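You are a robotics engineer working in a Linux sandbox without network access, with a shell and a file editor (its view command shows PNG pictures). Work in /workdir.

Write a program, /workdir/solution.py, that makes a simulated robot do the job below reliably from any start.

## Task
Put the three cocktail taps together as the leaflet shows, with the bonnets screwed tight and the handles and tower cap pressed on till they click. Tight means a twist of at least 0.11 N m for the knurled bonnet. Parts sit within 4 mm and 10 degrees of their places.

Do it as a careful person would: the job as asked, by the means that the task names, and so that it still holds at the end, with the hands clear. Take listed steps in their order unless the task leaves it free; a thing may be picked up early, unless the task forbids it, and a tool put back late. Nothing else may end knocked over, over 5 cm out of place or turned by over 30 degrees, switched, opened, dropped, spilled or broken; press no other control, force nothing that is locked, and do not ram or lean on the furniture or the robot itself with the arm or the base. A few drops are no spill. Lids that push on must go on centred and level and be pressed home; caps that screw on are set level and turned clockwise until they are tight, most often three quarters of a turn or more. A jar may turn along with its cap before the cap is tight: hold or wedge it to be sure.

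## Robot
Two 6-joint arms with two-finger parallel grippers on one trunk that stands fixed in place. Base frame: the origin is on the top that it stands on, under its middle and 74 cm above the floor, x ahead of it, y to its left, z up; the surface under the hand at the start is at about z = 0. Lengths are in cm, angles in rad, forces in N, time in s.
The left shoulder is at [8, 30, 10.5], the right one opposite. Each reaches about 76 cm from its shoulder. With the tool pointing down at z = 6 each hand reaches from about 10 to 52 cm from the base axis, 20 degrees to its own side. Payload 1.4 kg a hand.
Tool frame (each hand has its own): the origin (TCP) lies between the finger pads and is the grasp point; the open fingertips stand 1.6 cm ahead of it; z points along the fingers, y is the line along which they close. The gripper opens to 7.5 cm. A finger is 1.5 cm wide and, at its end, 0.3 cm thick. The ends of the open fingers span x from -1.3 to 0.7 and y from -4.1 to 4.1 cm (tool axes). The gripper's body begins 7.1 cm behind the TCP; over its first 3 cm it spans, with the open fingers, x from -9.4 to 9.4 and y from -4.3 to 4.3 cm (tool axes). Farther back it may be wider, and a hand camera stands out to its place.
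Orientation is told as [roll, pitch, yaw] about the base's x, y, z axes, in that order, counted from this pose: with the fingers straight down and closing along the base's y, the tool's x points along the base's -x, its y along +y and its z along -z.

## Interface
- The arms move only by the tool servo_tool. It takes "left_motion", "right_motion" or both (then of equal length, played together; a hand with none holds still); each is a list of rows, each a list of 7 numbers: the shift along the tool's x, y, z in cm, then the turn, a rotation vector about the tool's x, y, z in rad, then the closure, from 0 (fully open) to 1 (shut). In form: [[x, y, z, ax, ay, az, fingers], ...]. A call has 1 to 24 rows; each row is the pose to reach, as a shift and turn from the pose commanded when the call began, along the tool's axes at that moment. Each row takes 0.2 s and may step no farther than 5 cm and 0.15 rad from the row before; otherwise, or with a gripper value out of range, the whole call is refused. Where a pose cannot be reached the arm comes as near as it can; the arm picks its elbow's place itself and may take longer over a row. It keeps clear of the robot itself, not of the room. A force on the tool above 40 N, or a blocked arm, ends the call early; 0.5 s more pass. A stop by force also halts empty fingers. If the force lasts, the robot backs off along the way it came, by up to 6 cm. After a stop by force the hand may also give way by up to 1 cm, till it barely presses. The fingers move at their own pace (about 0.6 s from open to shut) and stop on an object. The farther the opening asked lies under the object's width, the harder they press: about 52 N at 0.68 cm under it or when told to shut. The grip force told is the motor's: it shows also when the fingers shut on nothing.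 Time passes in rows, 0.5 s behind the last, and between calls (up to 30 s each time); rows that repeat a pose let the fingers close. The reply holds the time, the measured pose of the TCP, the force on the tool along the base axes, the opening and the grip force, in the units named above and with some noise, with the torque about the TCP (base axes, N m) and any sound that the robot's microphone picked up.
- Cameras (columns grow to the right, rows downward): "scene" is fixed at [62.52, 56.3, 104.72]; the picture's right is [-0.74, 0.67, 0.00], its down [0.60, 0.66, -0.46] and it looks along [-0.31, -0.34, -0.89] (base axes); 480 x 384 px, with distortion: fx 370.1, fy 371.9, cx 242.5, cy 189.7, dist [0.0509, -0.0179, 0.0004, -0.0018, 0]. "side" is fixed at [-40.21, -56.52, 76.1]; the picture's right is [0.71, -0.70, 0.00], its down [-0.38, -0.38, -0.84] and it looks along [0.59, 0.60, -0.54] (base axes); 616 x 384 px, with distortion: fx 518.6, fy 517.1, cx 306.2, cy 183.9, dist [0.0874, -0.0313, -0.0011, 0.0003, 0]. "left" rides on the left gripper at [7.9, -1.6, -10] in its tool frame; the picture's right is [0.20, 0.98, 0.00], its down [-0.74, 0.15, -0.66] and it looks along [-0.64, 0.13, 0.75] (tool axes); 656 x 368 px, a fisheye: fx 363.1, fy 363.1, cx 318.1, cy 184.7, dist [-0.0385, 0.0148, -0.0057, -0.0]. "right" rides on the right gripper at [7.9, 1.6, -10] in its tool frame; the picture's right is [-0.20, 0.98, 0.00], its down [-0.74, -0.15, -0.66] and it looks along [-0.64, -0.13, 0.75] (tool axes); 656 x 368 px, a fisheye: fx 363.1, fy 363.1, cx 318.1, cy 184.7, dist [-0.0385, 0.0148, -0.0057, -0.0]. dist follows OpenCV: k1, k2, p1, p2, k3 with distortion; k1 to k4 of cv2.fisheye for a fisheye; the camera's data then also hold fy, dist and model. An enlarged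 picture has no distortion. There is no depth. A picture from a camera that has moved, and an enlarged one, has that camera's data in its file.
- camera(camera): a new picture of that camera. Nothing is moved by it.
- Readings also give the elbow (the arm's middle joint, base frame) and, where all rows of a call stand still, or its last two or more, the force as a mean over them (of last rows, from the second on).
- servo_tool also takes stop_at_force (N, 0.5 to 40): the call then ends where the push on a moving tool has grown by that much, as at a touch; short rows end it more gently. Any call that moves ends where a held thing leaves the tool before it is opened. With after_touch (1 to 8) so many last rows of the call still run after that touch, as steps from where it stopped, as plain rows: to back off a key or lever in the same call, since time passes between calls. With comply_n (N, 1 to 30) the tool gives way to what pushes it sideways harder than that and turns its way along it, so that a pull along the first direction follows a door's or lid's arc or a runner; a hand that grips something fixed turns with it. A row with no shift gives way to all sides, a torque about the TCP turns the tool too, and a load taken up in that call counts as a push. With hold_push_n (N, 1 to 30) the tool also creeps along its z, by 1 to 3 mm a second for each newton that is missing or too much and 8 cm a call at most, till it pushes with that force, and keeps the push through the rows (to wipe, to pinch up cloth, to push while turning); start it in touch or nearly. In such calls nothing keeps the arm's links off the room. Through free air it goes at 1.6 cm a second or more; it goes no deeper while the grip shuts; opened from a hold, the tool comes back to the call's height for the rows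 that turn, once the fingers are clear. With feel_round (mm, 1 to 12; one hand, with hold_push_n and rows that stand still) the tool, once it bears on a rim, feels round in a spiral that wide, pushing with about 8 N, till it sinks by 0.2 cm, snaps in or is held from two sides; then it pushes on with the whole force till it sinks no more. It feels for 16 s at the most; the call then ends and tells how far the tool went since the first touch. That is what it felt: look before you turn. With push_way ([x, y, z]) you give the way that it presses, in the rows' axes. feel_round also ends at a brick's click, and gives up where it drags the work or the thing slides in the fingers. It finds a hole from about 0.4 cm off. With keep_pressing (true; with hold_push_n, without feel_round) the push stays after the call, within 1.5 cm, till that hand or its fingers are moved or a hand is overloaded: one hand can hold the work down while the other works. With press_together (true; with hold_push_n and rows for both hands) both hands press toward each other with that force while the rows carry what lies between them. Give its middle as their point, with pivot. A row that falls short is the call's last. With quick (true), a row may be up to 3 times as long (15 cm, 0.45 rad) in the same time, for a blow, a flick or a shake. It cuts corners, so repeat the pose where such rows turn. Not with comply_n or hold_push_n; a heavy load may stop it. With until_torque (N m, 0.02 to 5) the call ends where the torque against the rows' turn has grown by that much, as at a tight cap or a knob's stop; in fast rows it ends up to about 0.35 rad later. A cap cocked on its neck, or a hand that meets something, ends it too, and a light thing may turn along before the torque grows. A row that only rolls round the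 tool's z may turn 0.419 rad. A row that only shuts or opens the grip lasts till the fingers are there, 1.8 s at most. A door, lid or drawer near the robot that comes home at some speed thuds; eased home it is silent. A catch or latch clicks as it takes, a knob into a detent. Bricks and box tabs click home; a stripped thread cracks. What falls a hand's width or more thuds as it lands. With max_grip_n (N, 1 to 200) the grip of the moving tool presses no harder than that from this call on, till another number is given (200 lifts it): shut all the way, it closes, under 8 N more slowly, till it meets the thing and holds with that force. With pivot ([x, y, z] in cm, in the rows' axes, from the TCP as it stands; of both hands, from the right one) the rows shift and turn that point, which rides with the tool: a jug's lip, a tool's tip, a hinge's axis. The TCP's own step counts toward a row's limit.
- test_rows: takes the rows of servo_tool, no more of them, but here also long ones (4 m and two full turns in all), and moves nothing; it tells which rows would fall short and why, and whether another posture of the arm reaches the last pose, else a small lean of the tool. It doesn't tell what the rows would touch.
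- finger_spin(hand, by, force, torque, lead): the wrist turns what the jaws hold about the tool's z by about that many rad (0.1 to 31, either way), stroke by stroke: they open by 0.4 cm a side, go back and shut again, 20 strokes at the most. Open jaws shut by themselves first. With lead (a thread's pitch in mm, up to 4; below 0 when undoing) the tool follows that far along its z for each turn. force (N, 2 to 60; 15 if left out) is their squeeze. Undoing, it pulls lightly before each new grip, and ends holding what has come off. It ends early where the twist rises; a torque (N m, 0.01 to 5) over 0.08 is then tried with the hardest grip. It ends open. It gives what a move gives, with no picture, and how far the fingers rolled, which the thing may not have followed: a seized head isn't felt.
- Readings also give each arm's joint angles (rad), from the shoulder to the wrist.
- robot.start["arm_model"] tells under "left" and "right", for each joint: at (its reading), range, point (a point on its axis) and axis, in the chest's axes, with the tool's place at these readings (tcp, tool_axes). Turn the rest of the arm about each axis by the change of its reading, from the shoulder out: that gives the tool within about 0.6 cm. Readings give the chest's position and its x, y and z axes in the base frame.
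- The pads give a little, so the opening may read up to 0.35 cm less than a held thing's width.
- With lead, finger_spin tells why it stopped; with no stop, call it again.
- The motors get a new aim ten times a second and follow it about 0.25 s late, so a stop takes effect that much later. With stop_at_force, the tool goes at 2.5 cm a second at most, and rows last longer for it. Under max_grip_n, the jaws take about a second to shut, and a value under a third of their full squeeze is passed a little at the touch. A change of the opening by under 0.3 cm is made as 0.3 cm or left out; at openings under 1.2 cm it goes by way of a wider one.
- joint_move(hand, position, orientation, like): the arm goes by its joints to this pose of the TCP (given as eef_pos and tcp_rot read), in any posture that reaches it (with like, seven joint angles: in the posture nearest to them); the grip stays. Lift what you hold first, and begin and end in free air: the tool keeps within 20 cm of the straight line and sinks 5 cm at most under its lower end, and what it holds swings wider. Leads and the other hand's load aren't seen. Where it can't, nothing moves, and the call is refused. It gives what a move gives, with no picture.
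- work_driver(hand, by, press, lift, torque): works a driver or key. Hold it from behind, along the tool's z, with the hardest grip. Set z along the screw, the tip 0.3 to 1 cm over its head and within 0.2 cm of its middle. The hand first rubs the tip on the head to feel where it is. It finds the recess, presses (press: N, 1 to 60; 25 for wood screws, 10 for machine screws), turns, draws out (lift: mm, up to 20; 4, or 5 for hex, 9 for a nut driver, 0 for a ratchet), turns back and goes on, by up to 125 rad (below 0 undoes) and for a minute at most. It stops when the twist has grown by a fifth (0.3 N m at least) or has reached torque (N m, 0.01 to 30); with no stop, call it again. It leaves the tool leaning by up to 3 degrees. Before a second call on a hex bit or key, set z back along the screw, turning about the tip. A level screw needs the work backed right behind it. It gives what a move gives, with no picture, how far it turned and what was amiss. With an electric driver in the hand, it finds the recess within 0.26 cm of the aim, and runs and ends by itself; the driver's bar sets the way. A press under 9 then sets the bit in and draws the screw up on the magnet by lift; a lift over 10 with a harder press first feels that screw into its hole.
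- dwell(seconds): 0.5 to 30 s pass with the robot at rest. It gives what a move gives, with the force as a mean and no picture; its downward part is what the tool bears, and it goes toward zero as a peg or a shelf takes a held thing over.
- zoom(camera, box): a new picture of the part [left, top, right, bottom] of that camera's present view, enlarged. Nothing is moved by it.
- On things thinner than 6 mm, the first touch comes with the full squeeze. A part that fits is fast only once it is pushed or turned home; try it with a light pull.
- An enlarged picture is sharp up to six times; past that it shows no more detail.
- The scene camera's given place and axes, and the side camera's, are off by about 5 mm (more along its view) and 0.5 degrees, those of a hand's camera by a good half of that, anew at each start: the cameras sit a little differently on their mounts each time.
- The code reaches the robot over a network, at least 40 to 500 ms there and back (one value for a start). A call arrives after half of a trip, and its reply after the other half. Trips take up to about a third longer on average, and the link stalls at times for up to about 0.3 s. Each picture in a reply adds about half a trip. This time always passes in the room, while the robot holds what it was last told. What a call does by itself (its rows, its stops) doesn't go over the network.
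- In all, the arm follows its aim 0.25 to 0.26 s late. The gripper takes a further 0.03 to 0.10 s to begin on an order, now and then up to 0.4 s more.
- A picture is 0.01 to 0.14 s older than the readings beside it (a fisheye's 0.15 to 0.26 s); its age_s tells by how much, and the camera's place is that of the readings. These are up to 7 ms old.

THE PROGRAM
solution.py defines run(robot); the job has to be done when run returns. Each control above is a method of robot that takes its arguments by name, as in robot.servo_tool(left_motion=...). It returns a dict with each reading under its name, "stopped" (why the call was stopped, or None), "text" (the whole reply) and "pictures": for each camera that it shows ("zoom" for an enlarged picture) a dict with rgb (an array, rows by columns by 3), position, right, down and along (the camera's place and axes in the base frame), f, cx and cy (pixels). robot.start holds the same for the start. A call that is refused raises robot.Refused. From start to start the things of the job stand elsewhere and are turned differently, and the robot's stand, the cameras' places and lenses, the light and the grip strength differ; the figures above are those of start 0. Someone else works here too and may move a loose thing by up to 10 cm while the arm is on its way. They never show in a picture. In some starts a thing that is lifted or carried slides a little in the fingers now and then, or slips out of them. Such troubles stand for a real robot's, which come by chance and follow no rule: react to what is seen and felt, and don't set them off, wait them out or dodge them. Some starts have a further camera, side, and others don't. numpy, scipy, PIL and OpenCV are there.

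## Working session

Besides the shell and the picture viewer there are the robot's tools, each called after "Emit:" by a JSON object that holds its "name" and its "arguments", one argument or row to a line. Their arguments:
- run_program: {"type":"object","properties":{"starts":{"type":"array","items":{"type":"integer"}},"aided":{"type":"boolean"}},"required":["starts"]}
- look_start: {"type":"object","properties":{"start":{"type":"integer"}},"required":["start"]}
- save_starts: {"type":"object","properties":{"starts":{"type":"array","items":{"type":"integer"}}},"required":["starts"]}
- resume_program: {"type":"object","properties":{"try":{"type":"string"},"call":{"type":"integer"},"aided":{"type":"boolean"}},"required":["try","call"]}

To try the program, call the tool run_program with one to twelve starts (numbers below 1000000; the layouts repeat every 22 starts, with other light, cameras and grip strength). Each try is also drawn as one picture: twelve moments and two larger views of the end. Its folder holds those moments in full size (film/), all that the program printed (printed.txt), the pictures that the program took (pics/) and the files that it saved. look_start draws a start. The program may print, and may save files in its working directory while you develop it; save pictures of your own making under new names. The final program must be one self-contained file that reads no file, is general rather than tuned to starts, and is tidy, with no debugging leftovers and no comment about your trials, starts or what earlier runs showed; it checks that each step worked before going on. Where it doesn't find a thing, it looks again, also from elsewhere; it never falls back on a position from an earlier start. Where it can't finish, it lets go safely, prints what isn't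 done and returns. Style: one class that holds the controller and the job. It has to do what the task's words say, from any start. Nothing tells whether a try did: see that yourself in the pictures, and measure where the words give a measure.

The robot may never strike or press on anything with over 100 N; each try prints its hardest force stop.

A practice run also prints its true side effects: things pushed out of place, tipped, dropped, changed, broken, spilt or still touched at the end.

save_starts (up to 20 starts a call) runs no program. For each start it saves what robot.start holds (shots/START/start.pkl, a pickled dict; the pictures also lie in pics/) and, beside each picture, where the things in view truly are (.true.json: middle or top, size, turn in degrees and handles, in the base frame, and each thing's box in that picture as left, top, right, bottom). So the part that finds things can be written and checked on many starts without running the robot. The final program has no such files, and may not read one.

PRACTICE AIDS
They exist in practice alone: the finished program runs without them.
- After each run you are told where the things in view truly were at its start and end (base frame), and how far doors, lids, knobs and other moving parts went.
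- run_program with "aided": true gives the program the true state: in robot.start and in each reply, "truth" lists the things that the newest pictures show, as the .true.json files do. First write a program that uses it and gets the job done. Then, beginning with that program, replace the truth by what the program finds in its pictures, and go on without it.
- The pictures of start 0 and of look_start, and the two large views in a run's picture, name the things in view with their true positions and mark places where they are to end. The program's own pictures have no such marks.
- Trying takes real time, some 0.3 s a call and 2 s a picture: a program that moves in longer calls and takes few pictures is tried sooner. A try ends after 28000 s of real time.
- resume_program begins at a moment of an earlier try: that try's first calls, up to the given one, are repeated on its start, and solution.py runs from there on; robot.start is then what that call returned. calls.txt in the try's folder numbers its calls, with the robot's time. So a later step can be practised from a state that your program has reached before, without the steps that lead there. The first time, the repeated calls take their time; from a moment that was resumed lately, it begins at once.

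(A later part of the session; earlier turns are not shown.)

```bash
cd /workdir; cat src/f_work.py
```

```text
    # ------------------------------------------------------------ planning

    def freedom(self, arm, poses, width, but, lifts):
        """Rates tool poses by the room about the arm, there and with the hand raised and drawn back."""
        q = self.joints_for(arm, np.array([shift(z=up) @ poses @ shift(z=-back) for up, back in lifts]))
        rating = np.full(len(poses), -9.0)
        ok = ((q > LIMITS[0] + 0.03) & (q < LIMITS[1] - 0.03)).all((0, 2)) & ~near_any(q, arm.barred).any(0)
        if ok.any():
            gap = self.clearance(arm, q[:, ok].reshape(-1, 6), width, but=but, finesse=12, alone=True)
            strain = np.square(2 * (q[0, ok] - LIMITS.mean(0)) / (LIMITS[1] - LIMITS[0])) @ [0.2, 0.2, 0.2, 0, 0.5, 0.4]
            gap = gap.reshape(len(lifts), -1).min(0)
            rating[ok] = np.where(gap > 0.3, 1 + np.minimum(gap, 2.5) - 0.5 * strain, gap - 0.3)
        return rating

    def grips(self, arm, thing, at, holds, setting=False):
        """For each hold, the rating and the pose of the best way to apply it to a thing at a pose."""
        part = PARTS[thing.kind]
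        ats = at[None] if thing.kind in FLAT else alike(thing.kind, at)
        aside = setting and part.aside and at[2, 3] > 0.3
        poses = np.array([ats @ shift(*(part.aside * hold.out + part.depth * Z) * bool(aside)) @ hold.pose
                          for hold in holds])
        openings, ratings = np.array([hold.opening for hold in holds]), np.zeros(poses.shape[:2])
        for opening in np.unique(openings):
            same = openings == opening
            ratings[same] = self.freedom(arm, np.vstack(poses[same]), opening, [thing],
                                         [(0, 0), (part.lift, 0), (2, 3)]).reshape(-1, len(ats))
        return ratings.max(1), poses[np.arange(len(holds)), ratings.argmax(1)]

    def clear_spots(self, thing, rests):
        """Free places on the table where a thing can be laid in any of these ways."""
        others = [other for other in self.things if other is not thing]
        spots = apply(self.stand, [(x, y, 0) for x in (22, 32, 42) for y in range(-48, 49, 12)]) * [1, 1, 0]
        places = [shift(*spot) @ turn(2, a * DEG) @ rest for spot in spots for rest in rests
                  for a in ((0,) if is_round(thing.kind, rest) else range(0, 360, 90))]
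        return [place for place in places if (place[:2, 3] > TABLE[0] + 4).all() and not self.occupied(
            np.vstack([apply(place, HULLS[thing.kind]) + 3 * way for way in (X, -X, Y, -Y, 0 * X)]), others).any()]

    def stations(self, thing):
        """Free places where a thing can be set down to be taken anew."""
        rests = RESTS[thing.kind][:2 if thing.pose[2, 2] < 0.7 else 1]
        if thing.kind in ("cap", "bonnet") and thing.pose[2, 2] < -0.7:
            rests = [shift(z=0.6) @ toppled(SHAPES[thing.kind], 98 * DEG)]
        if thing.kind not in BADGES:
            return self.clear_spots(thing, rests)
        return self.clear_spots(thing, rests[1:]) + [
            place @ turn(2, a * DEG) for _, place in STEPS[3] for a in (0, 180)
            if all(other.lost or norm(other.pose[:3, 3] - place[:3, 3]) > 2 for other in self.things)]

    def plan(self, thing, goal):
        """The arm, the hold and the place for a thing's next move: its goal, or else a station on the way."""
        holds = PARTS[thing.kind].holds + PARTS[thing.kind].rescue * (thing.pose[2, 2] < 0.7)
        places = [goal, goal @ turn(2, np.pi)] if thing.kind in FLAT or thing.kind in BADGES and thing.tumbled else [goal]
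        goals = len(places)

        def rate(at, setting=False):
            return np.array([self.grips(arm, thing, at, holds, setting)[0] for arm in self.arms])

        def worth(take, put):
            least = np.minimum(take, put)
            return np.where(least > 0, least + 0.1 * np.maximum(take, put) - [hold.cost for hold in holds], -99)

        take, tables = rate(thing.pose), np.array([rate(place, True) for place in places])
        if worth(take, tables).max() < 1.2 and min(take.max(), tables.max()) > 0:
            places += self.stations(thing)
            tables = np.array([*tables, *map(rate, places[goals:])])
        onward = np.where(np.arange(len(places)) < goals, 99.0, -99.0)
        links = np.array([worth(table, tables).max((1, 2)) for table in tables])
        for _ in range(3):
            onward = np.maximum(onward, np.minimum(links, onward).max(1) - 1.2)
        values = np.minimum(worth(take, tables) - 1.2 * (onward < 99)[:, None, None], onward[:, None, None])
        values += 0.01 * worth(take, tables) - np.array(
            [0.4 * abs(heading(inv(thing.pose) @ place)) * (thing.kind in FLAT) for place in places])[:, None, None]
        n, i, j = np.unravel_index(values.argmax(), values.shape)
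        return Record(value=values.max(), thing=thing, arm=self.arms[i], hold=holds[j], place=places[n], final=n < goals)

    # ------------------------------------------------------------ taking things

    def on_tower(self, thing):
        return not thing.lost and (thing.kind == "tower" or thing.placed or thing.pose[2, 3] > 10)

    def reach_for(self, arm, thing, pose, opening):
        """Brings the open hand near a pose at a thing and looks at it. Gives the pose as it then should be."""
        hold = inv(thing.pose) @ pose
        self.use(arm)
        self.open_to(arm, opening)
        arm.drift = np.eye(4)
        self.travel(arm, self.joints_for(arm, shift(z=2) @ pose @ shift(z=-3)))
        if self.on_tower(thing):
            self.sight_place(arm, pose[:3, 3])
            found = thing.placed or self.sight_on_tower(arm, thing)
        else:
            seen = self.inspect(arm, thing, 1.5, pose[:3, 3] if PARTS[thing.kind].aside else None, True)
            found, thing.pose = seen.sure, seen.pose if seen.sure else thing.pose
        if not found:
            thing.lost, thing.fell, thing.placed = True, thing.fell or self.on_tower(thing), False
            raise Setback("the %s is not where it was" % thing.kind)
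        return thing.pose @ hold

    def fetch(self, arm, thing, hold):
        part = PARTS[thing.kind]
        pose = self.grips(arm, thing, thing.pose, [hold])[1][0]
        thing.pose = pose @ inv(hold.pose)
        pose = self.reach_for(arm, thing, pose, hold.opening)
        thing.lost = True
        self.approach(arm, pose, (1.8, 0.6, 0), 0.08)
        thing.grip, thing.hold = inv(self.tool(arm)) @ thing.pose, hold
        self.grasp(arm, hold.width, part.squeeze)
        arm.held, thing.lost, thing.placed = thing, False, False
        if self.slide(arm, shift(z=part.lift) @ self.tool(arm), step=0.5, stop_at_force=22):
            arm.held, thing.lost, thing.fell = None, True, True
            raise Setback("the %s did not come up" % thing.kind)

    def approach(self, arm, pose, heights, tolerance):
        """Comes down on a pose in stages, each of which takes out what the joints' friction left over."""
        for height in heights:
            if self.slide(arm, shift(z=height) @ pose, step=0.5, stop_at_force=14):
                height = self.tool(arm)[2, 3] - pose[2, 3] + 0.2
                if height > heights[-1] + 0.9 and arm.held is None:
                    arm.barred.append(self.joints_for(arm, shift(z=heights[-1]) @ pose))
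                    self.withdraw(arm)
                    raise Setback("something is in the %s hand's way" % arm.name)
                self.slide(arm, shift(z=height) @ pose)
                break
        pose = shift(z=height) @ pose
        for _ in range(3):
            off = (self.tool(arm) - pose)[:3, 3]
            if norm(off * [1, 1, 0.4]) < tolerance or norm(off) > 0.5:
                return
            self.slide(arm, shift(z=np.clip(off[2], -0.1, 0.1)) @ pose)

    def grasp(self, arm, width, squeeze):
        arm.squeeze = 0.0
        self.play(arm, [arm.read] * 3, max_grip_n=squeeze)
        if not self.holds_width(arm, width):
            raise Setback("the fingers closed on %.1f cm, not on %.1f cm" % (self.reply[arm.name + "_width"], width))

    def holds_width(self, arm, width):
        return -min(0.45, width / 2) < self.reply[arm.name + "_width"] - width < 0.25

    # ------------------------------------------------------------ placing things

    def measure_grip(self, arm):
        """Finds from a picture how a small thing lies in the hand, where it may have slid down."""
        thing = arm.held
        lo, hi = BOUNDS[thing.kind]
        for _ in range(2):
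            pose = self.pose_of(thing)
            view = self.look(arm, apply(pose, (lo + hi) / 2), norm(hi - lo) / 2 + 0.3, [thing])
            seen = track(SHAPES[thing.kind], [shift(z=-sunk) @ pose for sunk in np.arange(0, hi[2] / 3, 0.5)], view, 0.4,
                         [0.2, 0.1, 0.2, 0.03, 0.04, 0.02], inv(thing.grip) @ shift(z=1))
            if seen.match < 0.4:
                raise Setback("the %s does not show in the hand" % thing.kind)
            thing.grip = inv(self.tool(arm)) @ seen.pose
            if norm((seen.pose - pose)[:3, 3]) < 0.4:
                return

    def sight_place(self, arm, point, but=None):
        """Takes out the arm's error near a point of the tower, from how its camera shows the tower there."""
        marks = self.things[:1] + [thing for thing in self.things[1:] if self.on_tower(thing) and thing is not but
                                   and thing is not arm.held and (thing.done if point[2] > 10 else thing.kind in FLAT)]
        view = self.look(arm, point, 10 if point[2] > 10 else 20, marks)
        seen = track(joined(*[(thing.pose, SHAPES[thing.kind]) for thing in marks]), [np.eye(4)], view, 0.8,
                     [0.3] * 3 + [0.012] * 3, shift(*point))
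        if seen.match > 0.55:
            arm.drift = inv(seen.pose) @ arm.drift
        elif point[2] > 10:
            raise Setback("the tower does not show as it should")

    def sight_on_tower(self, arm, thing):
        """Finds just how a small thing sits on the tower. Gives whether it is about where it should be."""
        lo, hi = BOUNDS[thing.kind]
        middle = shift(*(lo + hi) / 2)
        view = self.look(arm, (thing.pose @ middle)[:3, 3], norm(hi - lo) / 2 + 2.5, [thing])
        seen = track(SHAPES[thing.kind], [shift(z=z) @ thing.pose for z in (0, -0.4, 0.4, 1)], view, 0.3,
                     [0.12, 0.12, 0.5, 0.04, 0.04, 0.01], middle, level=True)
        if seen.match < PROOF[thing.kind][0] - 0.1:
            return False
        thing.pose = seen.pose
        return True

    def face(self, thing, before=None):
        """Brings the camera of a free hand to where it shows most of a thing, away from where a camera was before.
        Gives its arm."""
        points = apply(thing.pose, HULLS[thing.kind])
        points, solids, options = points[::1 + len(points) // 40], self.solids([thing]), []
        for arm in self.arms:
            own = moved(inv(arm.eye), fingers(7.5).solids)
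            for q, eye in zip(*self.viewpoints(arm, points.mean(0), 20, 32, alone=True)):
                view = Record(pose=eye, f=363, middle=np.array([340, 170]), size=(680, 340), screens=solids + moved(eye, own))
                steep = min((eye[2, 3] - points[:, 2].mean()) / norm(eye[:3, 3] - points.mean(0)), 0.8)
                anew = 0 if before is None else min(norm(aimed(points.mean(0), before)[:3, 2]
                                                         - aimed(points.mean(0), eye[:3, 3])[:3, 2]), 0.5)
                options.append((shows(view, points).mean() + 0.7 * steep + anew + self.random.uniform(0, 0.05)
                                - norm((q - self.joints(arm)) * LEVERS) / 500, arm, q))
        if not options:
            raise Setback("no hand's camera gets to face the %s" % thing.kind)
        _, arm, q = max(options, key=lambda option: option[0])
        self.go_and_look(arm, q)
        return arm

    def sight_long(self, thing, goal):
        """Finds how the tray or the grate lies: in its place, on the rim of that, or with one side on the rim."""
        arm, half, rim = self.face(thing), BOUNDS[thing.kind][1] - 0.5, PARTS[thing.kind].depth
        flat = levelled(thing.pose, goal[2, 3])
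        poses = [flat] + [shift(z=rim) @ flat @ turn(2, a * DEG) for a in range(-12, 13, 3)]
        for out, a in product((X, -X, Y, -Y), (-3, 0, 3)):
            span = 2 * abs(out @ half) - max((flat[:3, 3] - goal[:3, 3]) @ flat[:3, :3] @ out, 0)
            poses.append(propped(thing.kind, flat @ turn(2, a * DEG), out, rim / span))
        self.sight_place(arm, goal[:3, 3], thing)
        seen = track(SHAPES[thing.kind], poses, self.look(arm, flat[:3, 3] + Z, 16, [thing]), 1.5,
                     [0.5, 0.5, 0.2, 0.015, 0.03, 0.04], shift(z=1.5), level=True)
        if seen.match < 0.6:
            thing.lost, thing.fell, thing.placed = True, True, False
            raise Setback("the %s does not show where it was put" % thing.kind)
        thing.pose = seen.pose

    def put(self, arm, place):
        """Carries the held thing to a place, sets it there and lets go."""
        thing = arm.held
        part = PARTS[thing.kind]
        place = self.grips(arm, thing, place, [thing.hold], True)[1][0] @ inv(thing.hold.pose)
        pose = place @ inv(thing.grip)
        self.use(arm)
        self.travel(arm, self.joints_for(arm, shift(z=part.lift) @ pose))
        if place[2, 3] > 10:
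            self.insert(arm, place)
        else:
            if not part.aside:
                self.measure_grip(arm)
            elif place[2, 3] > 0.3:
                self.sight_place(arm, pose[:3, 3])
            pose = place @ inv(thing.grip)
            self.approach(arm, pose, (1.5, 0.5, 0.25), 0.08)
            self.slide(arm, shift(z=-0.25) @ pose, step=0.25, stop_at_force=8)
        self.release(arm, place)

    def set_aside(self, arm):
        """Stands the held thing on a free spot of the table."""
        thing = arm.held
        hold = altered(thing.hold, pose=inv(thing.grip))
        pose = max((self.grips(arm, thing, place, [hold]) for place in self.clear_spots(thing, RESTS[thing.kind][:2])),
                   key=lambda option: option[0][0])[1][0]
        self.use(arm)
        self.travel(arm, self.joints_for(arm, shift(z=3) @ pose))
        self.slide(arm, shift(z=-0.3) @ pose, step=0.3, stop_at_force=10)
        self.release(arm, pose @ thing.grip)
        thing.lost = thing.fell = True

    def insert(self, arm, place):
        """Lowers the held thing into or onto its place. If it stays on a rim, it is tried a little nearer and farther."""
        thing = arm.held
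        depth = PARTS[thing.kind].depth
        for farther in (0, 0.15, -0.15, 0.3, -0.3):
            self.measure_grip(arm)
            self.slide(arm, shift(z=depth + 0.8) @ place @ inv(thing.grip), step=0.4)
            self.sight_place(arm, place[:3, 3] + Z * depth)
            pose = place @ inv(thing.grip)
            pose = shift(*farther * pose[:2, 2] / norm(pose[:2, 2])) @ pose
            self.approach(arm, pose, (depth + 0.5, depth + 0.25), 0.06)
            self.lower(arm, pose)
            self.measure_grip(arm)
            off = (self.pose_of(thing) - place)[:3, 3]
            if norm(off[:2]) < 0.6 and off[2] < 0.55:
                return
            self.slide(arm, shift(*(self.tool(arm) - pose)[:2, 3], depth + 0.8) @ pose, step=0.4)
        raise Setback("the %s does not go in" % thing.kind)

    def lower(self, arm, pose):
        """Lowers the held thing till it bears. Where that is too early, it feels round for the hole."""
        self.slide(arm, shift(z=-0.3) @ pose, step=0.25, stop_at_force=10)
        height = self.tool(arm)[2, 3] - pose[2, 3]
        if height > 0.45:
            k = np.linspace(0, 1, 23)
            spiral = 0.4 * np.minimum(k / 0.6, (1 - k) / 0.3).clip(0, 1) * np.exp(6j * np.pi * k)
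            self.follow(arm, np.array([shift(p.real, p.imag, height - 0.5) @ pose for p in spiral]))
            self.slide(arm, shift(z=-0.3) @ pose, step=0.25, stop_at_force=10)

    def press_home(self, thing):
        """Presses on a thing's top with the shut fingers, harder and harder, till it clicks.
        The soft joints are aimed beyond their places by just so much that the push is straight down."""
        prod = self.prod(thing, Z * (BOUNDS[thing.kind][1, 2] - 0.5), -Z, 0, 75 if thing.kind == "handle" else 20)
        if prod.value < -9:
            raise Setback("no finger gets at the %s to press it" % thing.kind)
        arm = prod.arm
        pose = self.reach_for(arm, thing, prod.begin, 0)
        self.approach(arm, pose, (0, -0.4), 0.1)
        aim = slack = self.joints(arm)
        give = (chain(aim)[6][2, 3] - chain(aim + 0.01 * np.eye(6))[6][:, 2, 3]) / STIFFNESS
        for force in range(0, 32, 4):
            height = self.tool(arm)[2, 3] - pose[2, 3]
            if self.clicked() or height < -1.3 - 0.1 * force:
                break
            last, aim = aim, aim + 4 * give + self.joints_for(arm, shift(z=height) @ pose) - self.joints(arm)
            if self.shift_aim(arm, last, aim):
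                slack = aim
                break
        self.shift_aim(arm, aim, slack)
        self.withdraw(arm)
        if not self.clicked():
            raise Setback("the %s did not click" % thing.kind)

    def shift_aim(self, arm, old, new):
        """Moves the posture that the arm aims for, wherever it stands itself."""
        return self.play(arm, [*arm.read @ inv(chain(old)[6]) @ chain(spaced([old, new], 0.8))[6]])

    def clicked(self):
        return any("snap" in sound or "click" in sound for sound in self.sounds)

    def release(self, arm, pose):
        thing, arm.held = arm.held, None
        thing.pose = pose
        thing.lost = thing.fell = pose[2, 2] < 0.7
        self.open_to(arm, thing.hold.opening)
        self.withdraw(arm)

    def withdraw(self, arm):
        self.slide(arm, shift(z=2) @ self.tool(arm) @ shift(z=-3))

    # ------------------------------------------------------------ pushing the tray and the grate home

    def push_home(self, thing, goal):
        """Prods the tray or the grate till it sinks into its place. Where it lies beside that, it is lined up first."""
        part = PARTS[thing.kind]
        half = BOUNDS[thing.kind][1] - 0.5
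        for _ in range(10):
            self.sight_long(thing, goal)
            goal = max(alike(thing.kind, goal), key=lambda M: M[:3, 0] @ thing.pose[:3, 0])
            error = untwist(inv(levelled(thing.pose, 0)) @ levelled(goal, 0))[[0, 1, 5]] * [1, 1, GYRATION]
            height, slopes = thing.pose[2, 3] - goal[2, 3], thing.pose[2, :2] * half[:2]
            if height + np.abs(slopes).sum() < 0.4 and norm(error[:2]) < 0.28:
                return
            lateral = error * (np.abs(error) < max(np.abs(error[:2]).max(), 1.5))
            if height - np.abs(slopes).sum() > 0.3 and norm(lateral) > 0.12:
                error = lateral
            error[:2] -= 0.3 * np.clip(2 * slopes / part.depth, -1, 1)
            self.nudge(thing, error)
        raise Setback("the %s does not settle in its place" % thing.kind)

    def nudge(self, thing, error):
        """Pushes a flat thing at that of its faces which takes out most of an error (x, y, turn * GYRATION)."""
        faces = PARTS[thing.kind].faces
        effects = np.array([np.r_[way[:2], np.cross(spot, way)[2] / GYRATION] for spot, way in faces])
        gains = effects @ error / norm(effects, axis=1)
        best = Record(value=-99)
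        for i in np.argsort(-gains):
            worth = 12 * gains[i] / gains.max()
            if gains[i] > 0.4 * gains.max() and worth + 3 > best.value:
                prod = self.prod(thing, *faces[i], effects[i] @ error)
                prod.value, prod.effect = prod.value + worth, effects[i] * gains[i] / norm(effects[i])
                best = max(best, prod, key=lambda prod: prod.value)
        if best.value < 0:
            raise Setback("no finger gets at the %s to push it" % thing.kind)
        arm = best.arm
        self.approach(arm, self.reach_for(arm, thing, best.begin, 0), (2.0, 0), 0.15)
        for _ in range(2):
            if self.slide(arm, best.end, step=0.3, stop_at_force=8):
                break
        self.slide(arm, shift(*-0.3 * best.way) @ self.tool(arm))
        self.withdraw(arm)
        thing.pose = thing.pose @ shift(*best.effect[:2]) @ turn(2, best.effect[2] / GYRATION)

    def prod(self, thing, spot, way, far, best=15):
        """The best arm and tool poses, with about the best tilt, for the shut fingers to push a spot on a thing so far."""
        spot, way = apply(thing.pose, spot), levelled(thing.pose, 0)[:3, :3] @ way
        tilt, yaw, roll = np.mgrid[-20:90:10, 0:360:15, -30:31:15].reshape(3, -1)
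        begin = pointing(tilt, yaw) @ turn(0, roll * DEG)
        skin = FINGERTIPS @ np.swapaxes(begin[:, :3, :3], 1, 2)
        lowest = skin[..., 2].min(1)
        ahead = np.where(skin[..., 2] < lowest[:, None] + 1.05, skin @ way, -9)
        first = ahead > ahead.max(1, keepdims=True) - 0.03
        touch = (skin * first[..., None]).sum(1) / first.sum(1)[:, None]
        begin[:, :3, 3] = spot - 0.6 * way - np.c_[touch[:, :2], lowest]
        end = shift(*(0.6 + far) * way) @ begin
        free = np.array([np.minimum(self.freedom(arm, begin, 0, [], [(0, 0), (2.5, 0), (2, 3)]),
                                    self.freedom(arm, end, 0, [thing], [(0, 0), (2, 3)])) for arm in self.arms])
        value = np.where(free > 0, free - (touch[:, 2] - lowest) - (np.abs(tilt - best) + np.abs(roll)) / 60, -99)
        i, j = np.unravel_index(value.argmax(), value.shape)
        return Record(value=value.max(), arm=self.arms[i], begin=begin[j], end=end[j], way=way)

    # ------------------------------------------------------------ screwing

    def choose_stroke(self, thing):
        """The arm, the hold and the tool poses, a step apart, of a long clockwise stroke on a thing."""
        options = []
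        for arm, hold in product(self.arms, PARTS[thing.kind].holds):
            poses = shift(*thing.pose[:3, 3]) @ turn(2, -np.arange(-24, 48) * STROKE_STEP) @ hold.pose
            free = self.freedom(arm, poses, hold.opening, [thing], [(0, 0), (-THREAD, 0), (2, 3)]) > 1.6
            ends = np.flatnonzero(np.diff(np.r_[False, free, False])).reshape(-1, 2)
            options += [(min(b - a, 21) - 4 * hold.cost + (b - a) / 10, arm, hold, poses[a:b])
                        for a, b in ends if b - a > 4]
        if not options:
            raise Setback("no arm can turn the %s" % thing.kind)
        _, arm, hold, poses = max(options, key=lambda option: option[0])
        spare = max(len(poses) - 21, 0) // 2
        return arm, hold, poses[spare:spare + 21]

    def follow(self, arm, poses, **options):
        """Moves the tool through poses in the world, once the fingers are where they should be."""
        return self.play(arm, [arm.read, *chain(self.joints_for(arm, poses))[6]], **options)

    def stroke(self, arm, poses, axis):
        """Turns the gripped bonnet through these tool poses. Gives how many it got through, and whether it is tight."""
        stop = self.follow(arm, poses[[*range(1, len(poses)), -1]], hold_push_n=3, until_torque=0.15,
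                           push_way=[*map(float, -self.tool(arm)[2, :3])])
        steps = norm(untwist(inv(poses) @ self.tool(arm))[:, 3:], axis=1).argmin()
        if "torque" not in str(stop) or steps > len(poses) - 3:
            return steps, False
        self.follow(arm, axis @ turn(2, -np.array([3, 6, 9, 12, 12]) * DEG) @ inv(axis) @ self.tool(arm))
        return steps, True

    def screw(self, thing, goal):
        """Turns a bonnet down till two strokes running find it tight. The light grip slips before the thread can strip."""
        arm, hold, poses = self.choose_stroke(thing)
        self.reach_for(arm, thing, poses[0], hold.opening)
        self.approach(arm, poses[0], (1.5, 0), 0.1)
        turned = firm = 0
        while firm < 2 and turned < 5 * 360 * DEG:
            self.grasp(arm, hold.width, 25)
            steps, tight = self.stroke(arm, poses, shift(*goal[:3, 3]))
            firm = tight * (1 + firm * (steps < 3))
            turned += STROKE_STEP * max(steps, 2)
            poses = shift(z=-THREAD * steps * STROKE_STEP / (3.3 * 360 * DEG)) @ poses
            arm.width, arm.squeeze = hold.opening, None
            self.follow(arm, poses[[*range(steps - 1, -1, -1), 0, 0]])
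            self.approach(arm, poses[0], (0,), 0.15)
        self.withdraw(arm)
        thing.pose = shift(z=-THREAD) @ goal
        self.sight_place(arm, goal[:3, 3])
        if firm < 2 or not self.sight_on_tower(arm, thing) or thing.pose[2, 3] > goal[2, 3] - THREAD / 2:
            raise Setback("the bonnet did not go down tight")
```

```bash
cd /workdir; cat src/e_more.py src/g_job.py; cat devrun.py
```

```text
    # ------------------------------------------------------------ finding the loose things

    def solids(self, but=()):
        return [S for thing in self.things if not thing.lost and not any(thing is b for b in but)
                for S in moved(self.pose_of(thing), SHAPES[thing.kind].solids)]

    def occupied(self, points, things):
        """Which points lie within the outline of a thing or of the robot's stand, seen from above."""
        return np.any([distance(points * [1, 1, 0] + 0.1 * Z, self.room) < 0]
                      + [covers(thing, points) for thing in things if not thing.lost], 0)

    def floors(self, points, thing):
        """How high a missing thing would lie at each of the points; NaN where it cannot be, or be told from another."""
        heights = np.where(self.occupied(points, []), np.nan, 0)
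        for other in self.things:
            if not other.lost and other.pose[2, 3] < 10 and RANK.get(other.kind, 0) <= RANK.get(thing.kind, 99):
                top = other.pose[2, 3] + TOPS.get(other.kind, np.nan) if thing.fell else np.nan
                heights = np.maximum(heights, np.where(covers(other, points), top, 0))
        return np.zeros(len(points)) if thing.fell and thing.kind in FLAT else heights.round(1)

    def inspect(self, camera, thing, reach, aim=None, known=False):
        """Looks closely at a thing. Gives its pose, if it shows within reach of where it should be."""
        lo, hi = BOUNDS[thing.kind]
        middle = shift(*apply(thing.pose, (lo + hi) / 2))
        view = self.look(camera, middle[:3, 3] if aim is None else aim, norm(hi - lo) / 2 + reach, [thing])
        yaws = (0,) if is_round(thing.kind, thing.pose) else (0, -4, 4)
        poses = [middle @ turn(2, a * DEG) @ inv(middle) @ thing.pose for a in yaws]
        lean = 0.04 if thing.fell else 0.01
        if thing.fell and thing.kind in FLAT and not known:
            poses += [propped(thing.kind, pose, out, rise / abs(out @ (hi - lo)))
                      for pose in poses for out in (X, -X, Y, -Y) for rise in (1, 2, 3)]
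        seen = track(SHAPES[thing.kind], poses, view, reach, [1, 1, 0.3, lean, lean, 0.1 if len(yaws) > 1 else 1e-4],
                     inv(thing.pose) @ middle, level=True)
        match, paint, share = PROOF[thing.kind]
        seen.sure = seen.match > match - 0.05 and seen.share > 0.2 if known \
            else seen.match > match and seen.paint >= paint and seen.share > share
        seen.view = view
        return seen

    def scan(self, view, thing, count):
        """The likeliest poses in a view of a missing thing."""
        kind, spots, found = thing.kind, SPOTS.reshape(-1, 3), []
        size = np.ptp(BOUNDS[kind], axis=0)[:2].max()
        step = np.clip(size / 16, 0.3, 1.5)
        half = step * round(min(20, 0.2 * view.pose[2, 3] / step))
        floors = self.floors(spots, thing)
        floors[~shows(view, spots + np.outer(np.nan_to_num(floors) + 1, Z))] = np.nan
        for floor, rest in product(np.unique(floors[floors > -1]), RESTS[kind] if thing.fell else [np.eye(4)]):
            mask = np.pad((floors == floor).reshape(SPOTS.shape[:2]), 1)
            yaws = range(-32, 33, 8) if kind == "leaflet" else (0,) if is_round(kind, rest) \
                else range(0, 171 if kind in FLAT else 353, 8)
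            poses = [shift(*tile + floor * Z) @ turn(2, a * DEG) @ rest for a in yaws
                     for tile in np.unique(np.round(spots[floors == floor] / (2 * half)), axis=0) * 2 * half]

            def allowed(places):
                return mask[tuple(np.clip((places[:, :2] - TABLE[0]) / 2 + 1.5, 0, np.add(SPOTS.shape[:2], 1))
                                  .astype(int).T)]

            found += search(SHAPES[kind], poses, [altered(view, screens=[])], square(half, step), step, count,
                            max(2, size / 4), allowed)
        found.sort(key=lambda place: -place[0])
        return [M for score, M, _ in found[:count] if score > (0.2 if thing.fell else LIKELY[kind])]

    def outlooks(self, cameras, near, radius, count):
        """Views of the table about a point, each of where earlier ones showed least."""
        spots = SPOTS[::2, ::2].reshape(-1, 3) + Z
        spots = spots[~self.occupied(spots, self.things)]
        need = np.exp(-np.square(norm(spots[:, :2] - near[:2], axis=1) / radius))
        around = np.exp(-np.square(cdist(spots, spots) / 12))
        for n in range(count):
            middle = spots[(around @ need).argmax()]
            for camera in cameras(middle):
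                view = self.look(camera, middle, min(radius, 22))
                need[shows(view, spots)] *= 0.3
                yield view
            need[norm(spots - middle, axis=1) < 9] *= 0.5

    def overhead(self, point):
        """Brings the camera of a free hand high over a point. Gives its arm, if one gets there."""
        options = []
        for arm in self.arms:
            if arm.held is None:
                q, eyes = self.viewpoints(arm, point, 26, 45, alone=True)
                options += [(eye[2] / norm(eye - point) - norm((p - self.joints(arm)) * LEVERS) / 400, arm, p)
                            for p, eye in zip(q, eyes[:, :3, 3]) if not hidden(point[None], eye, self.solids())[0]]
        if not options:
            return []
        _, arm, q = max(options, key=lambda option: option[0])
        self.go_and_look(arm, q)
        return [arm]

    def go_and_look(self, arm, q):
        self.use(arm)
        arm.drift = np.eye(4)
        self.travel(arm, q)
        self.open_to(arm, 7.5)

    def missing(self, kinds):
        return [thing for thing in self.things if thing.lost and thing.kind in kinds]

    def search_views(self, views, kinds=LIKELY):
        """Goes through views till no thing of these kinds is missing."""
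        while self.missing(kinds) and (view := next(views, None)):
            for kind in kinds:
                wanted = self.missing([kind])
                for M in self.scan(view, wanted[-1], len(wanted) + 2) if wanted else ():
                    if wanted and self.floors(M[None, :3, 3], wanted[-1])[0] > -1:
                        seen = self.inspect(view.camera, altered(wanted[-1], pose=M),
                                            5 if kind in FLAT or kind not in PARTS else 1)
                        if seen.sure and (not wanted[-1].fell or self.confirm(wanted[-1], seen)):
                            self.note(wanted.pop(), seen)
                        elif seen.sure:
                            break

    def confirm(self, thing, seen):
        """Whether a fallen thing shows at the same place from elsewhere, and is not the rim of the tray's seat."""
        off = inv(STEPS[0][0][1]) @ seen.pose
        if thing.kind == "tray" and norm(off[:2, 3]) < 2.5 and abs(off[0, 0]) > 0.99:
            return False
        found = altered(thing, pose=seen.pose)
        again = self.inspect(self.face(found, seen.view.pose[:3, 3]), found, 0.8)
        near = norm((again.pose - seen.pose) @ np.r_[BOUNDS[thing.kind].mean(0), 1]) < (2 if thing.kind in FLAT else 1.2)
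        seen.pose = again.pose
        return again.sure and near

    def note(self, thing, seen):
        thing.pose, thing.lost = seen.pose if thing.fell else levelled(seen.pose, 0), False
        thing.tumbled |= thing.fell
        for other in self.things:
            if RANK.get(other.kind, 0) > RANK.get(thing.kind, 99) and not (other.lost or other.done or thing.fell):
                other.lost = covers(thing, other.pose[None, :3, 3])[0]
        if thing.kind == "stocked rack":
            thing.kind = "rack"
            holders = [shift(0, y, 1.4) for y in RACK_ROW]
            colours = max(permutations(BADGES), key=lambda order: sum(
                painted(SHAPES[colour], seen.pose @ at, seen.view)[0] for colour, at in zip(order, holders)))
            for colour, at in zip(colours, holders):
                self.things += [thing_at(kind, thing.pose @ at @ shift(x, 0, z))
                                for kind, x, z in ((colour, 0, 0), ("handle", 5.2, 0), ("lever", -5.2, -0.9))]

    def survey(self):
        """Finds all things, and meanwhile learns where the hands truly are."""
        self.things += [thing_at(kind, None) for kind in (*LIKELY, "bush", "bush", "bonnet", "bonnet")]
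        middle = np.array([-10.0, 0, 0])
        self.search_views((self.look(camera, middle, 99) for camera in self.cameras), list(LIKELY)[:4])
        self.search_views(self.outlooks(lambda point: self.cameras, middle, 40, 5))
        self.unseen = [block((-99, -99, 0), (99, 99, 10)), block((9, -99, 0), (99, 99, 28))][:1 + len(self.missing(["leaflet"]))]
        for arm in self.arms:
            self.gauge_camera(arm)
            self.gauge_arm(arm)
        self.search_views(self.outlooks(self.overhead, middle, 40, 24))
        self.unseen = self.unseen[1:] if self.missing(["leaflet"]) else []

    def find_again(self, thing):
        """Looks for a thing that is not where it was: there again, near there, then all over the table."""
        near = np.array([-10.0, 0, 0]) if thing.pose is None else thing.pose[:3, 3] * [1, 1, 0]
        self.unseen.append(block((-99, -99, 0), (99, 99, 9)))
        if thing.pose is not None and not thing.fell:
            seen = self.inspect(self.face(thing), thing, 1, None, True)
            if seen.sure:
                thing.pose, thing.lost = seen.pose, False
        for cameras, radius, count in ((self.overhead, 14, 4), (lambda point: self.cameras, 14, 2),
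                                       (self.overhead, 40, 14), (lambda point: self.cameras, 40, 5)):
            thing.fell |= thing.kind not in LIKELY and thing.lost
            self.search_views(self.outlooks(cameras, near, radius, count), [thing.kind])
        self.unseen.pop()
        if thing.lost:
            thing.fell = True
            raise Setback("the %s was not found" % thing.kind)

    # ------------------------------------------------------------ the job

    def next_move(self, kind, goal):
        """The best move toward a goal of the piece in work, or else of any loose thing of a kind."""
        things = [self.piece] if self.piece else [thing for thing in self.things if thing.kind == kind and not thing.done]
        return max((self.plan(thing, goal) for thing in things if not thing.lost), key=lambda move: move.value,
                   default=Record(value=-99))

    def best_order(self, step):
        """The order of a step's parts in which they are least in each other's way."""
        options = []
        for order in permutations(step):
            before, values = [dict(vars(thing)) for thing in self.things], []
            for kind, goal in order:
                move = self.next_move(kind, goal)
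                values.append(move.value)
                if move.value > -9:
                    move.thing.pose, move.thing.done = goal, True
            for thing, state in zip(self.things, before):
                vars(thing).update(state)
            options.append((min(values) + 0.2 * sum(values), order))
            if min(values) > 2:
                break
        return max(options, key=lambda option: option[0])[1]

    def bring(self, kind, goal):
        """Carries a thing of a kind to its goal, by way of stations where it has to be taken anew."""
        for _ in range(6):
            if self.piece and self.piece.placed:
                return
            if self.piece and self.piece.lost:
                self.find_again(self.piece)
            if not any(arm.held for arm in self.arms):
                move = self.next_move(kind, goal)
                if move.value < -9:
                    raise Setback("no arm can carry the %s to its place" % kind)
                self.piece, self.piece.move = move.thing, move
                self.fetch(move.arm, move.thing, move.hold)
            self.sounds, move = [], self.piece.move
            self.put(move.arm, move.place)
            self.piece.placed = move.final
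        raise Setback("the %s does not get to its place" % kind)

    def check_seat(self, thing, goal):
        """Makes sure that a small thing sits in its place."""
        for arm in [arm for arm in self.arms if norm((self.tool(arm) - goal)[:3, 3]) < 15] + [None]:
            arm = arm or self.face(thing)
            self.sight_place(arm, goal[:3, 3] + Z * PARTS[thing.kind].depth)
            if self.sight_on_tower(arm, thing):
                break
        else:
            thing.lost, thing.fell, thing.placed = True, True, False
            raise Setback("the %s does not show in its place" % thing.kind)
        if thing.pose[2, 3] > goal[2, 3] + 0.7 or thing.pose[2, 2] < np.cos(12 * DEG):
            thing.placed = False
            raise Setback("the %s has not sunk into its place" % thing.kind)
        thing.pose = goal

    def fasten(self, thing, goal):
        part = PARTS[thing.kind]
        if part.aside:
            self.push_home(thing, goal)
        else:
            self.check_seat(thing, goal)
            if thing.kind == "bonnet":
                self.screw(thing, goal)
            if part.click and not self.clicked():
                self.press_home(thing)
            thing.pose = shift(z=-THREAD * (thing.kind == "bonnet")) @ goal
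        thing.done = True

    def recover(self, kind, regrip):
        """After a setback: frees the empty hands, and finds what is missing."""
        self.unseen = [S for S in self.unseen if S[2, 3] > 10]
        for arm in self.arms:
            if arm.held is None and arm.squeeze is not None:
                self.open_to(arm, max(arm.width, self.reply[arm.name + "_width"] + 1))
                self.withdraw(arm)
            elif arm.held and regrip:
                self.set_aside(arm)
        for thing in self.missing([kind]):
            if thing.lost:
                self.find_again(thing)

    def mount(self, kind, goal):
        """Brings a thing of a kind to its goal and makes it fast there."""
        if kind == "grate":
            goal = levelled(next(thing.pose for thing in self.things if thing.kind == "tray"), goal[2, 3])
        for arm in self.arms:
            arm.barred = []
        for attempt in range(9):
            try:
                self.recover(kind, attempt % 3 == 2)
                self.bring(kind, goal)
                self.fasten(self.piece, goal)
                self.piece = None
                return
            except Setback as setback:
                self.report(setback)
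        raise Setback("the %s could not be mounted" % kind)

    def report(self, setback):
        print("Setback:", setback)

    def get_ready(self):
        for arm in self.arms:
            q, goal = self.joints(arm), self.parking(arm)
            self.swing(arm, [q, np.r_[q[0], goal[1:]], goal])
        self.find_tower()
        self.survey()

import pickle,time,traceback
np.set_printoptions(suppress=True,precision=2,linewidth=200)
class Proxy:
    def __init__(s,r): s.r=r; s.start=r.start; s.Refused=r.Refused; s.log=[]; s.n=0
    def __getattr__(s,name):
        def f(**kw):
            r=getattr(s.r,name)(**kw); s.n+=1
            s.log.append((s.n,name,kw,{k:v for k,v in r.items() if k!='pictures'})); return r
        return f
_fit=fit; FITS=[]
def fit(s,M,views,*a,**k):
    r=_fit(s,M,views,*a,**k)
    FITS.append(dict(n=getattr(views[0],'n',None),s=s,M0=M,M=r.pose,match=r.match,count=r.count,C=views[0].pose.copy(),screens=views[0].screens,who=sys._getframe(1).f_code.co_name)); return r
_track=track
def track(s,poses,view,*a,**k):
    n=len(FITS); r=_track(s,poses,view,*a,**k); del FITS[n:]; who=sys._getframe(1).f_code.co_name
    FITS.append(dict(n=getattr(view,'n',None),s=s,M0=poses[0],M=r.pose,match=r.match,count=r.count,C=view.pose.copy(),screens=view.screens,who=who))
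    M0=poses[0]@a[2]; M=r.pose@a[2]
    if DEV and who!='inspect': DEV[0].say(who,'match',r.match,r.count,'moved mm',((M[:3,3]-M0[:3,3])*10).round(1),'deg',(untwist(M@inv(M0))[3:]/DEG).round(1))
    return r
import sys
DEV=[]; STATE=None
class Dev(TapAssembly):
    def __init__(s,robot):
        s.px=Proxy(robot); s.out=open('log.txt','w'); s.snaps=[]; s.t0=time.time()
        if STATE:
            import glob
            f=glob.glob('/workdir/runs/%03d_*/state_%d.pkl'%STATE)[0]
            vars(s).update(pickle.load(open(f,'rb'))); s.robot=s.px; s.px.n=STATE[1]; s.call('dwell',seconds=.5)
        else: super().__init__(s.px)
    def truth(s,name):
        T=[t for t in next(e[3]['truth'] for e in s.px.log[::-1] if e[3].get('truth')) if name in t['name']]
        return [(s.stand@shift(*t['centre'][:2],t['foot_top_z'][0])@turn(2,(t['yaw']+90)*DEG),t) for t in T]
    def call(s,name,**kw):
        r=super().call(name,**kw)
        if name!='zoom':
            r['text']=r['text'].replace('the force on the tool changed by as much as was asked','FORCE').replace("; the commanded pose now lies on the row's line, as far along as the tool got",'')
            x=[l for l in r['text'].split('\n') if not l.startswith(('left_','right_','chest','t:','head','stops so')) and 'joints allow' not in l]
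            if x: s.say('   >',{k:v for k,v in kw.items() if 'motion' not in k and k!='push_way'},x)
        return r
    def off(s,arm,pose,tag=''):
        T=s.tool(arm); s.say(tag,'off mm',((T[:3,3]-pose[:3,3])*10).round(1),'deg',(untwist(T@inv(pose))[3:]/DEG).round(1),'F',s.reply[arm.name+'_wrist_force'],'T',s.reply[arm.name+'_ft_torque'],'w',s.reply[arm.name+'_width'],s.reply[arm.name+'_gripper_force'])
    def approach(s,arm,pose,heights,tolerance):
        super().approach(arm,pose,heights,tolerance)
        if len(heights)>1: s.off(arm,shift(z=heights[-1])@pose,'approach')
    def say(s,*a):
        print(f"[{s.px.n} {s.reply['t']:.0f}s]",*[np.round(x,2) if isinstance(x,(float,np.floating)) else x for x in a],file=s.out); s.out.flush()
    def snap(s,arm,point,half):
        v=super().snap(arm,point,half); v.n=s.px.n
        s.snaps.append(dict(n=v.n,hand=arm.name,joints=v.joints,eye=arm.eye,flaws=arm.flaws,stand=s.stand,held=arm.held and (arm.held.kind,arm.held.grip))); return v
    def zoom(s,*a):
        v=super().zoom(*a); v.n=s.px.n; return v
    def inspect(s,camera,thing,*a):
        r=super().inspect(camera,thing,*a); s.say('INSPECT',thing.kind,camera.name,'sure' if r.sure else 'no','match',r.match,'paint',r.paint,'share',r.share,'n',r.count,'at',r.pose[:3,3],heading(r.pose)/DEG,'tilt',np.arccos(r.pose[2,2])/DEG); return r
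    def tr(s,thing):
        T=next((e[3]['truth'] for e in s.px.log[::-1] if e[3].get('truth')),[]); p=apply(inv(s.stand)@s.pose_of(thing),BOUNDS[thing.kind].mean(0))
        T=[t for t in T if NAMES[next(k for k in NAMES if k in t['name'])]==thing.kind]
        if T: t=min(T,key=lambda t:norm(t['centre']-p)); return 'true',t['centre'],t['foot_top_z'],t['yaw'],t['tilt']
        return ('?',)
    def fetch(s,arm,thing,hold):
        s.say('fetch',thing.kind,arm.name,'tilt',np.arccos(-hold.pose[2,2])/DEG,'w',hold.width,hold.out); super().fetch(arm,thing,hold); s.off(arm,s.tool(arm),'lifted')
    def release(s,arm,pose):
        t=arm.held; s.off(arm,pose@inv(t.grip),'release'); s.say('   ',*s.tr(t)); super().release(arm,pose)
    def press_home(s,thing):
        s.pressing=thing
        try: super().press_home(thing)
        finally: s.pressing=None; s.say('pressed',*s.tr(thing))
    def slide(s,arm,goal,*a,**k):
        r=super().slide(arm,goal,*a,**k)
        if k.get('stop_at_force',99)<=10 and arm.held: s.off(arm,goal,'  low'); s.say('       ',*s.tr(arm.held))
        return r
    def shift_aim(s,arm,old,new):
        r=super().shift_aim(arm,old,new); s.say('   push',s.tool(arm)[:3,3],s.tool(arm)[:3,2],s.reply[arm.name+'_wrist_force'],*s.tr(s.pressing)); return r
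    def sight_place(s,arm,*a):
        super().sight_place(arm,*a)
        if arm.held and arm.held.kind not in FLAT: s.say('CROSS',arm.held.kind,arm.name,'hand',apply(inv(s.stand)@s.pose_of(arm.held),BOUNDS[arm.held.kind].mean(0)),'z',s.tool(arm)[:2,2],*s.tr(arm.held))
    def stroke(s,arm,poses,axis):
        r=super().stroke(arm,poses,axis); s.say('   stroke',len(poses),r,s.reply[arm.name+'_ft_torque'],*s.tr(Record(kind='bonnet',pose=shift(*s.tool(arm)[:3,3])))); return r
    def reach_for(s,arm,thing,pose,opening):
        if opening==0: s.say('  prod',arm.name,apply(pose,1.5*Z),'z',pose[:3,2])
        return super().reach_for(arm,thing,pose,opening)
    def route(s,arm,a,b):
        t=time.time(); p=super().route(arm,a,b); L=norm(np.diff(p,axis=0)*LEVERS,axis=1).sum(); D=norm((b-a)*LEVERS)
        if arm.held:
            P=s.frames(arm,spaced(p,3))[6]@arm.held.grip; s.say('carry',arm.held.kind,round(D),round(L),'top',P[:,2,3].max(),'tilt',np.arccos(P[:,2,2].min())/DEG,'cpu',round(time.time()-t,1))
        elif L>D+50 or time.time()-t>8: s.say('detour',arm.name,round(D),round(L),len(p),round(time.time()-t,1))
        return p
    def nudge(s,thing,goal):
        a=thing.pose.copy(); s.say('nudge',goal); super().nudge(thing,goal); s.say('nudged',(thing.pose-a)[:3,3],heading(inv(a)@thing.pose)/DEG)
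    def sight_long(s,thing,goal):
        super().sight_long(thing,goal); s.say('SEEN',thing.kind,thing.pose[:3,3],'up',thing.pose[:2,2]/DEG,'yaw',heading(thing.pose)/DEG,*s.tr(thing))
    def sight_on_tower(s,arm,thing):
        r=super().sight_on_tower(arm,thing); s.say('SEEN',thing.kind,r,thing.pose[:3,3],(untwist(thing.pose)[3:]/DEG).round(1),'tilt',np.arccos(thing.pose[2,2])/DEG,*s.tr(thing)); return r
    def scan(s,view,thing,count):
        r=super().scan(view,thing,count); s.say('SCAN' if thing.fell else 'scan',view.n,view.camera.name,thing.kind,len(r)); return r
    def report(s,e):
        s.say('SETBACK',e,*(s.tr(s.piece) if s.piece else ())); print(s.px.n,e); s.checkpoint('setback')
    def learn(s,arm,view,seen,truly,doubt):
        super().learn(arm,view,seen,truly,doubt); s.say('learn',arm.name,seen.match,untwist(inv(truly)@seen.pose)*np.r_[1,1,1,[1/DEG]*3])
    def dump(s):
        arms=[{k:v for k,v in vars(a).items() if k!='lens'} for a in s.arms]
        pickle.dump(dict(log=s.px.log,fits=FITS,snaps=s.snaps,arms=arms,stand=s.stand,things=s.things),open('log.pkl','wb'))
    def checkpoint(s,tag):
        st={k:v for k,v in vars(s).items() if k not in('robot','px','out','snaps','t0','reply')}
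        pickle.dump(st,open(f'state_{s.px.n}.pkl','wb')); s.say('checkpoint',tag,round(time.time()-s.t0))
def run(robot):
    d=Dev(robot); DEV.append(d)
    try: experiment(d)
    except Exception: d.say(traceback.format_exc()); print(traceback.format_exc()[-600:])
    d.dump(); print('calls',d.px.n,'real',round(time.time()-d.t0))
NAMES={'drip tray':'tray','drip grate':'grate','negroni':'red','spritz':'orange','mojito':'green','lever':'lever','bush':'bush','bonnet':'bonnet','handle':'handle','cap':'cap'}
def tower_truth(d,zmin=15):
    T=next(e[3]['truth'] for e in d.px.log[::-1] if e[3].get('truth'))
    d.say('TRUTH',[(t['name'].split()[-1],t['centre'],t['foot_top_z'],t['yaw'],t['tilt']) for t in T if t['centre'][2]>zmin])
def pick_of(d,kind,i=0): return [t for t in d.things if t.kind==kind and t.pose[2,3]<10][i]
def carry(d,thing,goal):
    arm,hold=d.choose_grip(thing,goal); d.say(thing.kind,arm.name,np.arccos(-hold[2,2])/DEG)
    d.fetch(arm,thing,hold); d.off(arm,d.tool(arm),'lifted'); d.checkpoint('held')
    pose=d.hover(arm,goal); d.checkpoint('over'); return arm,pose
```

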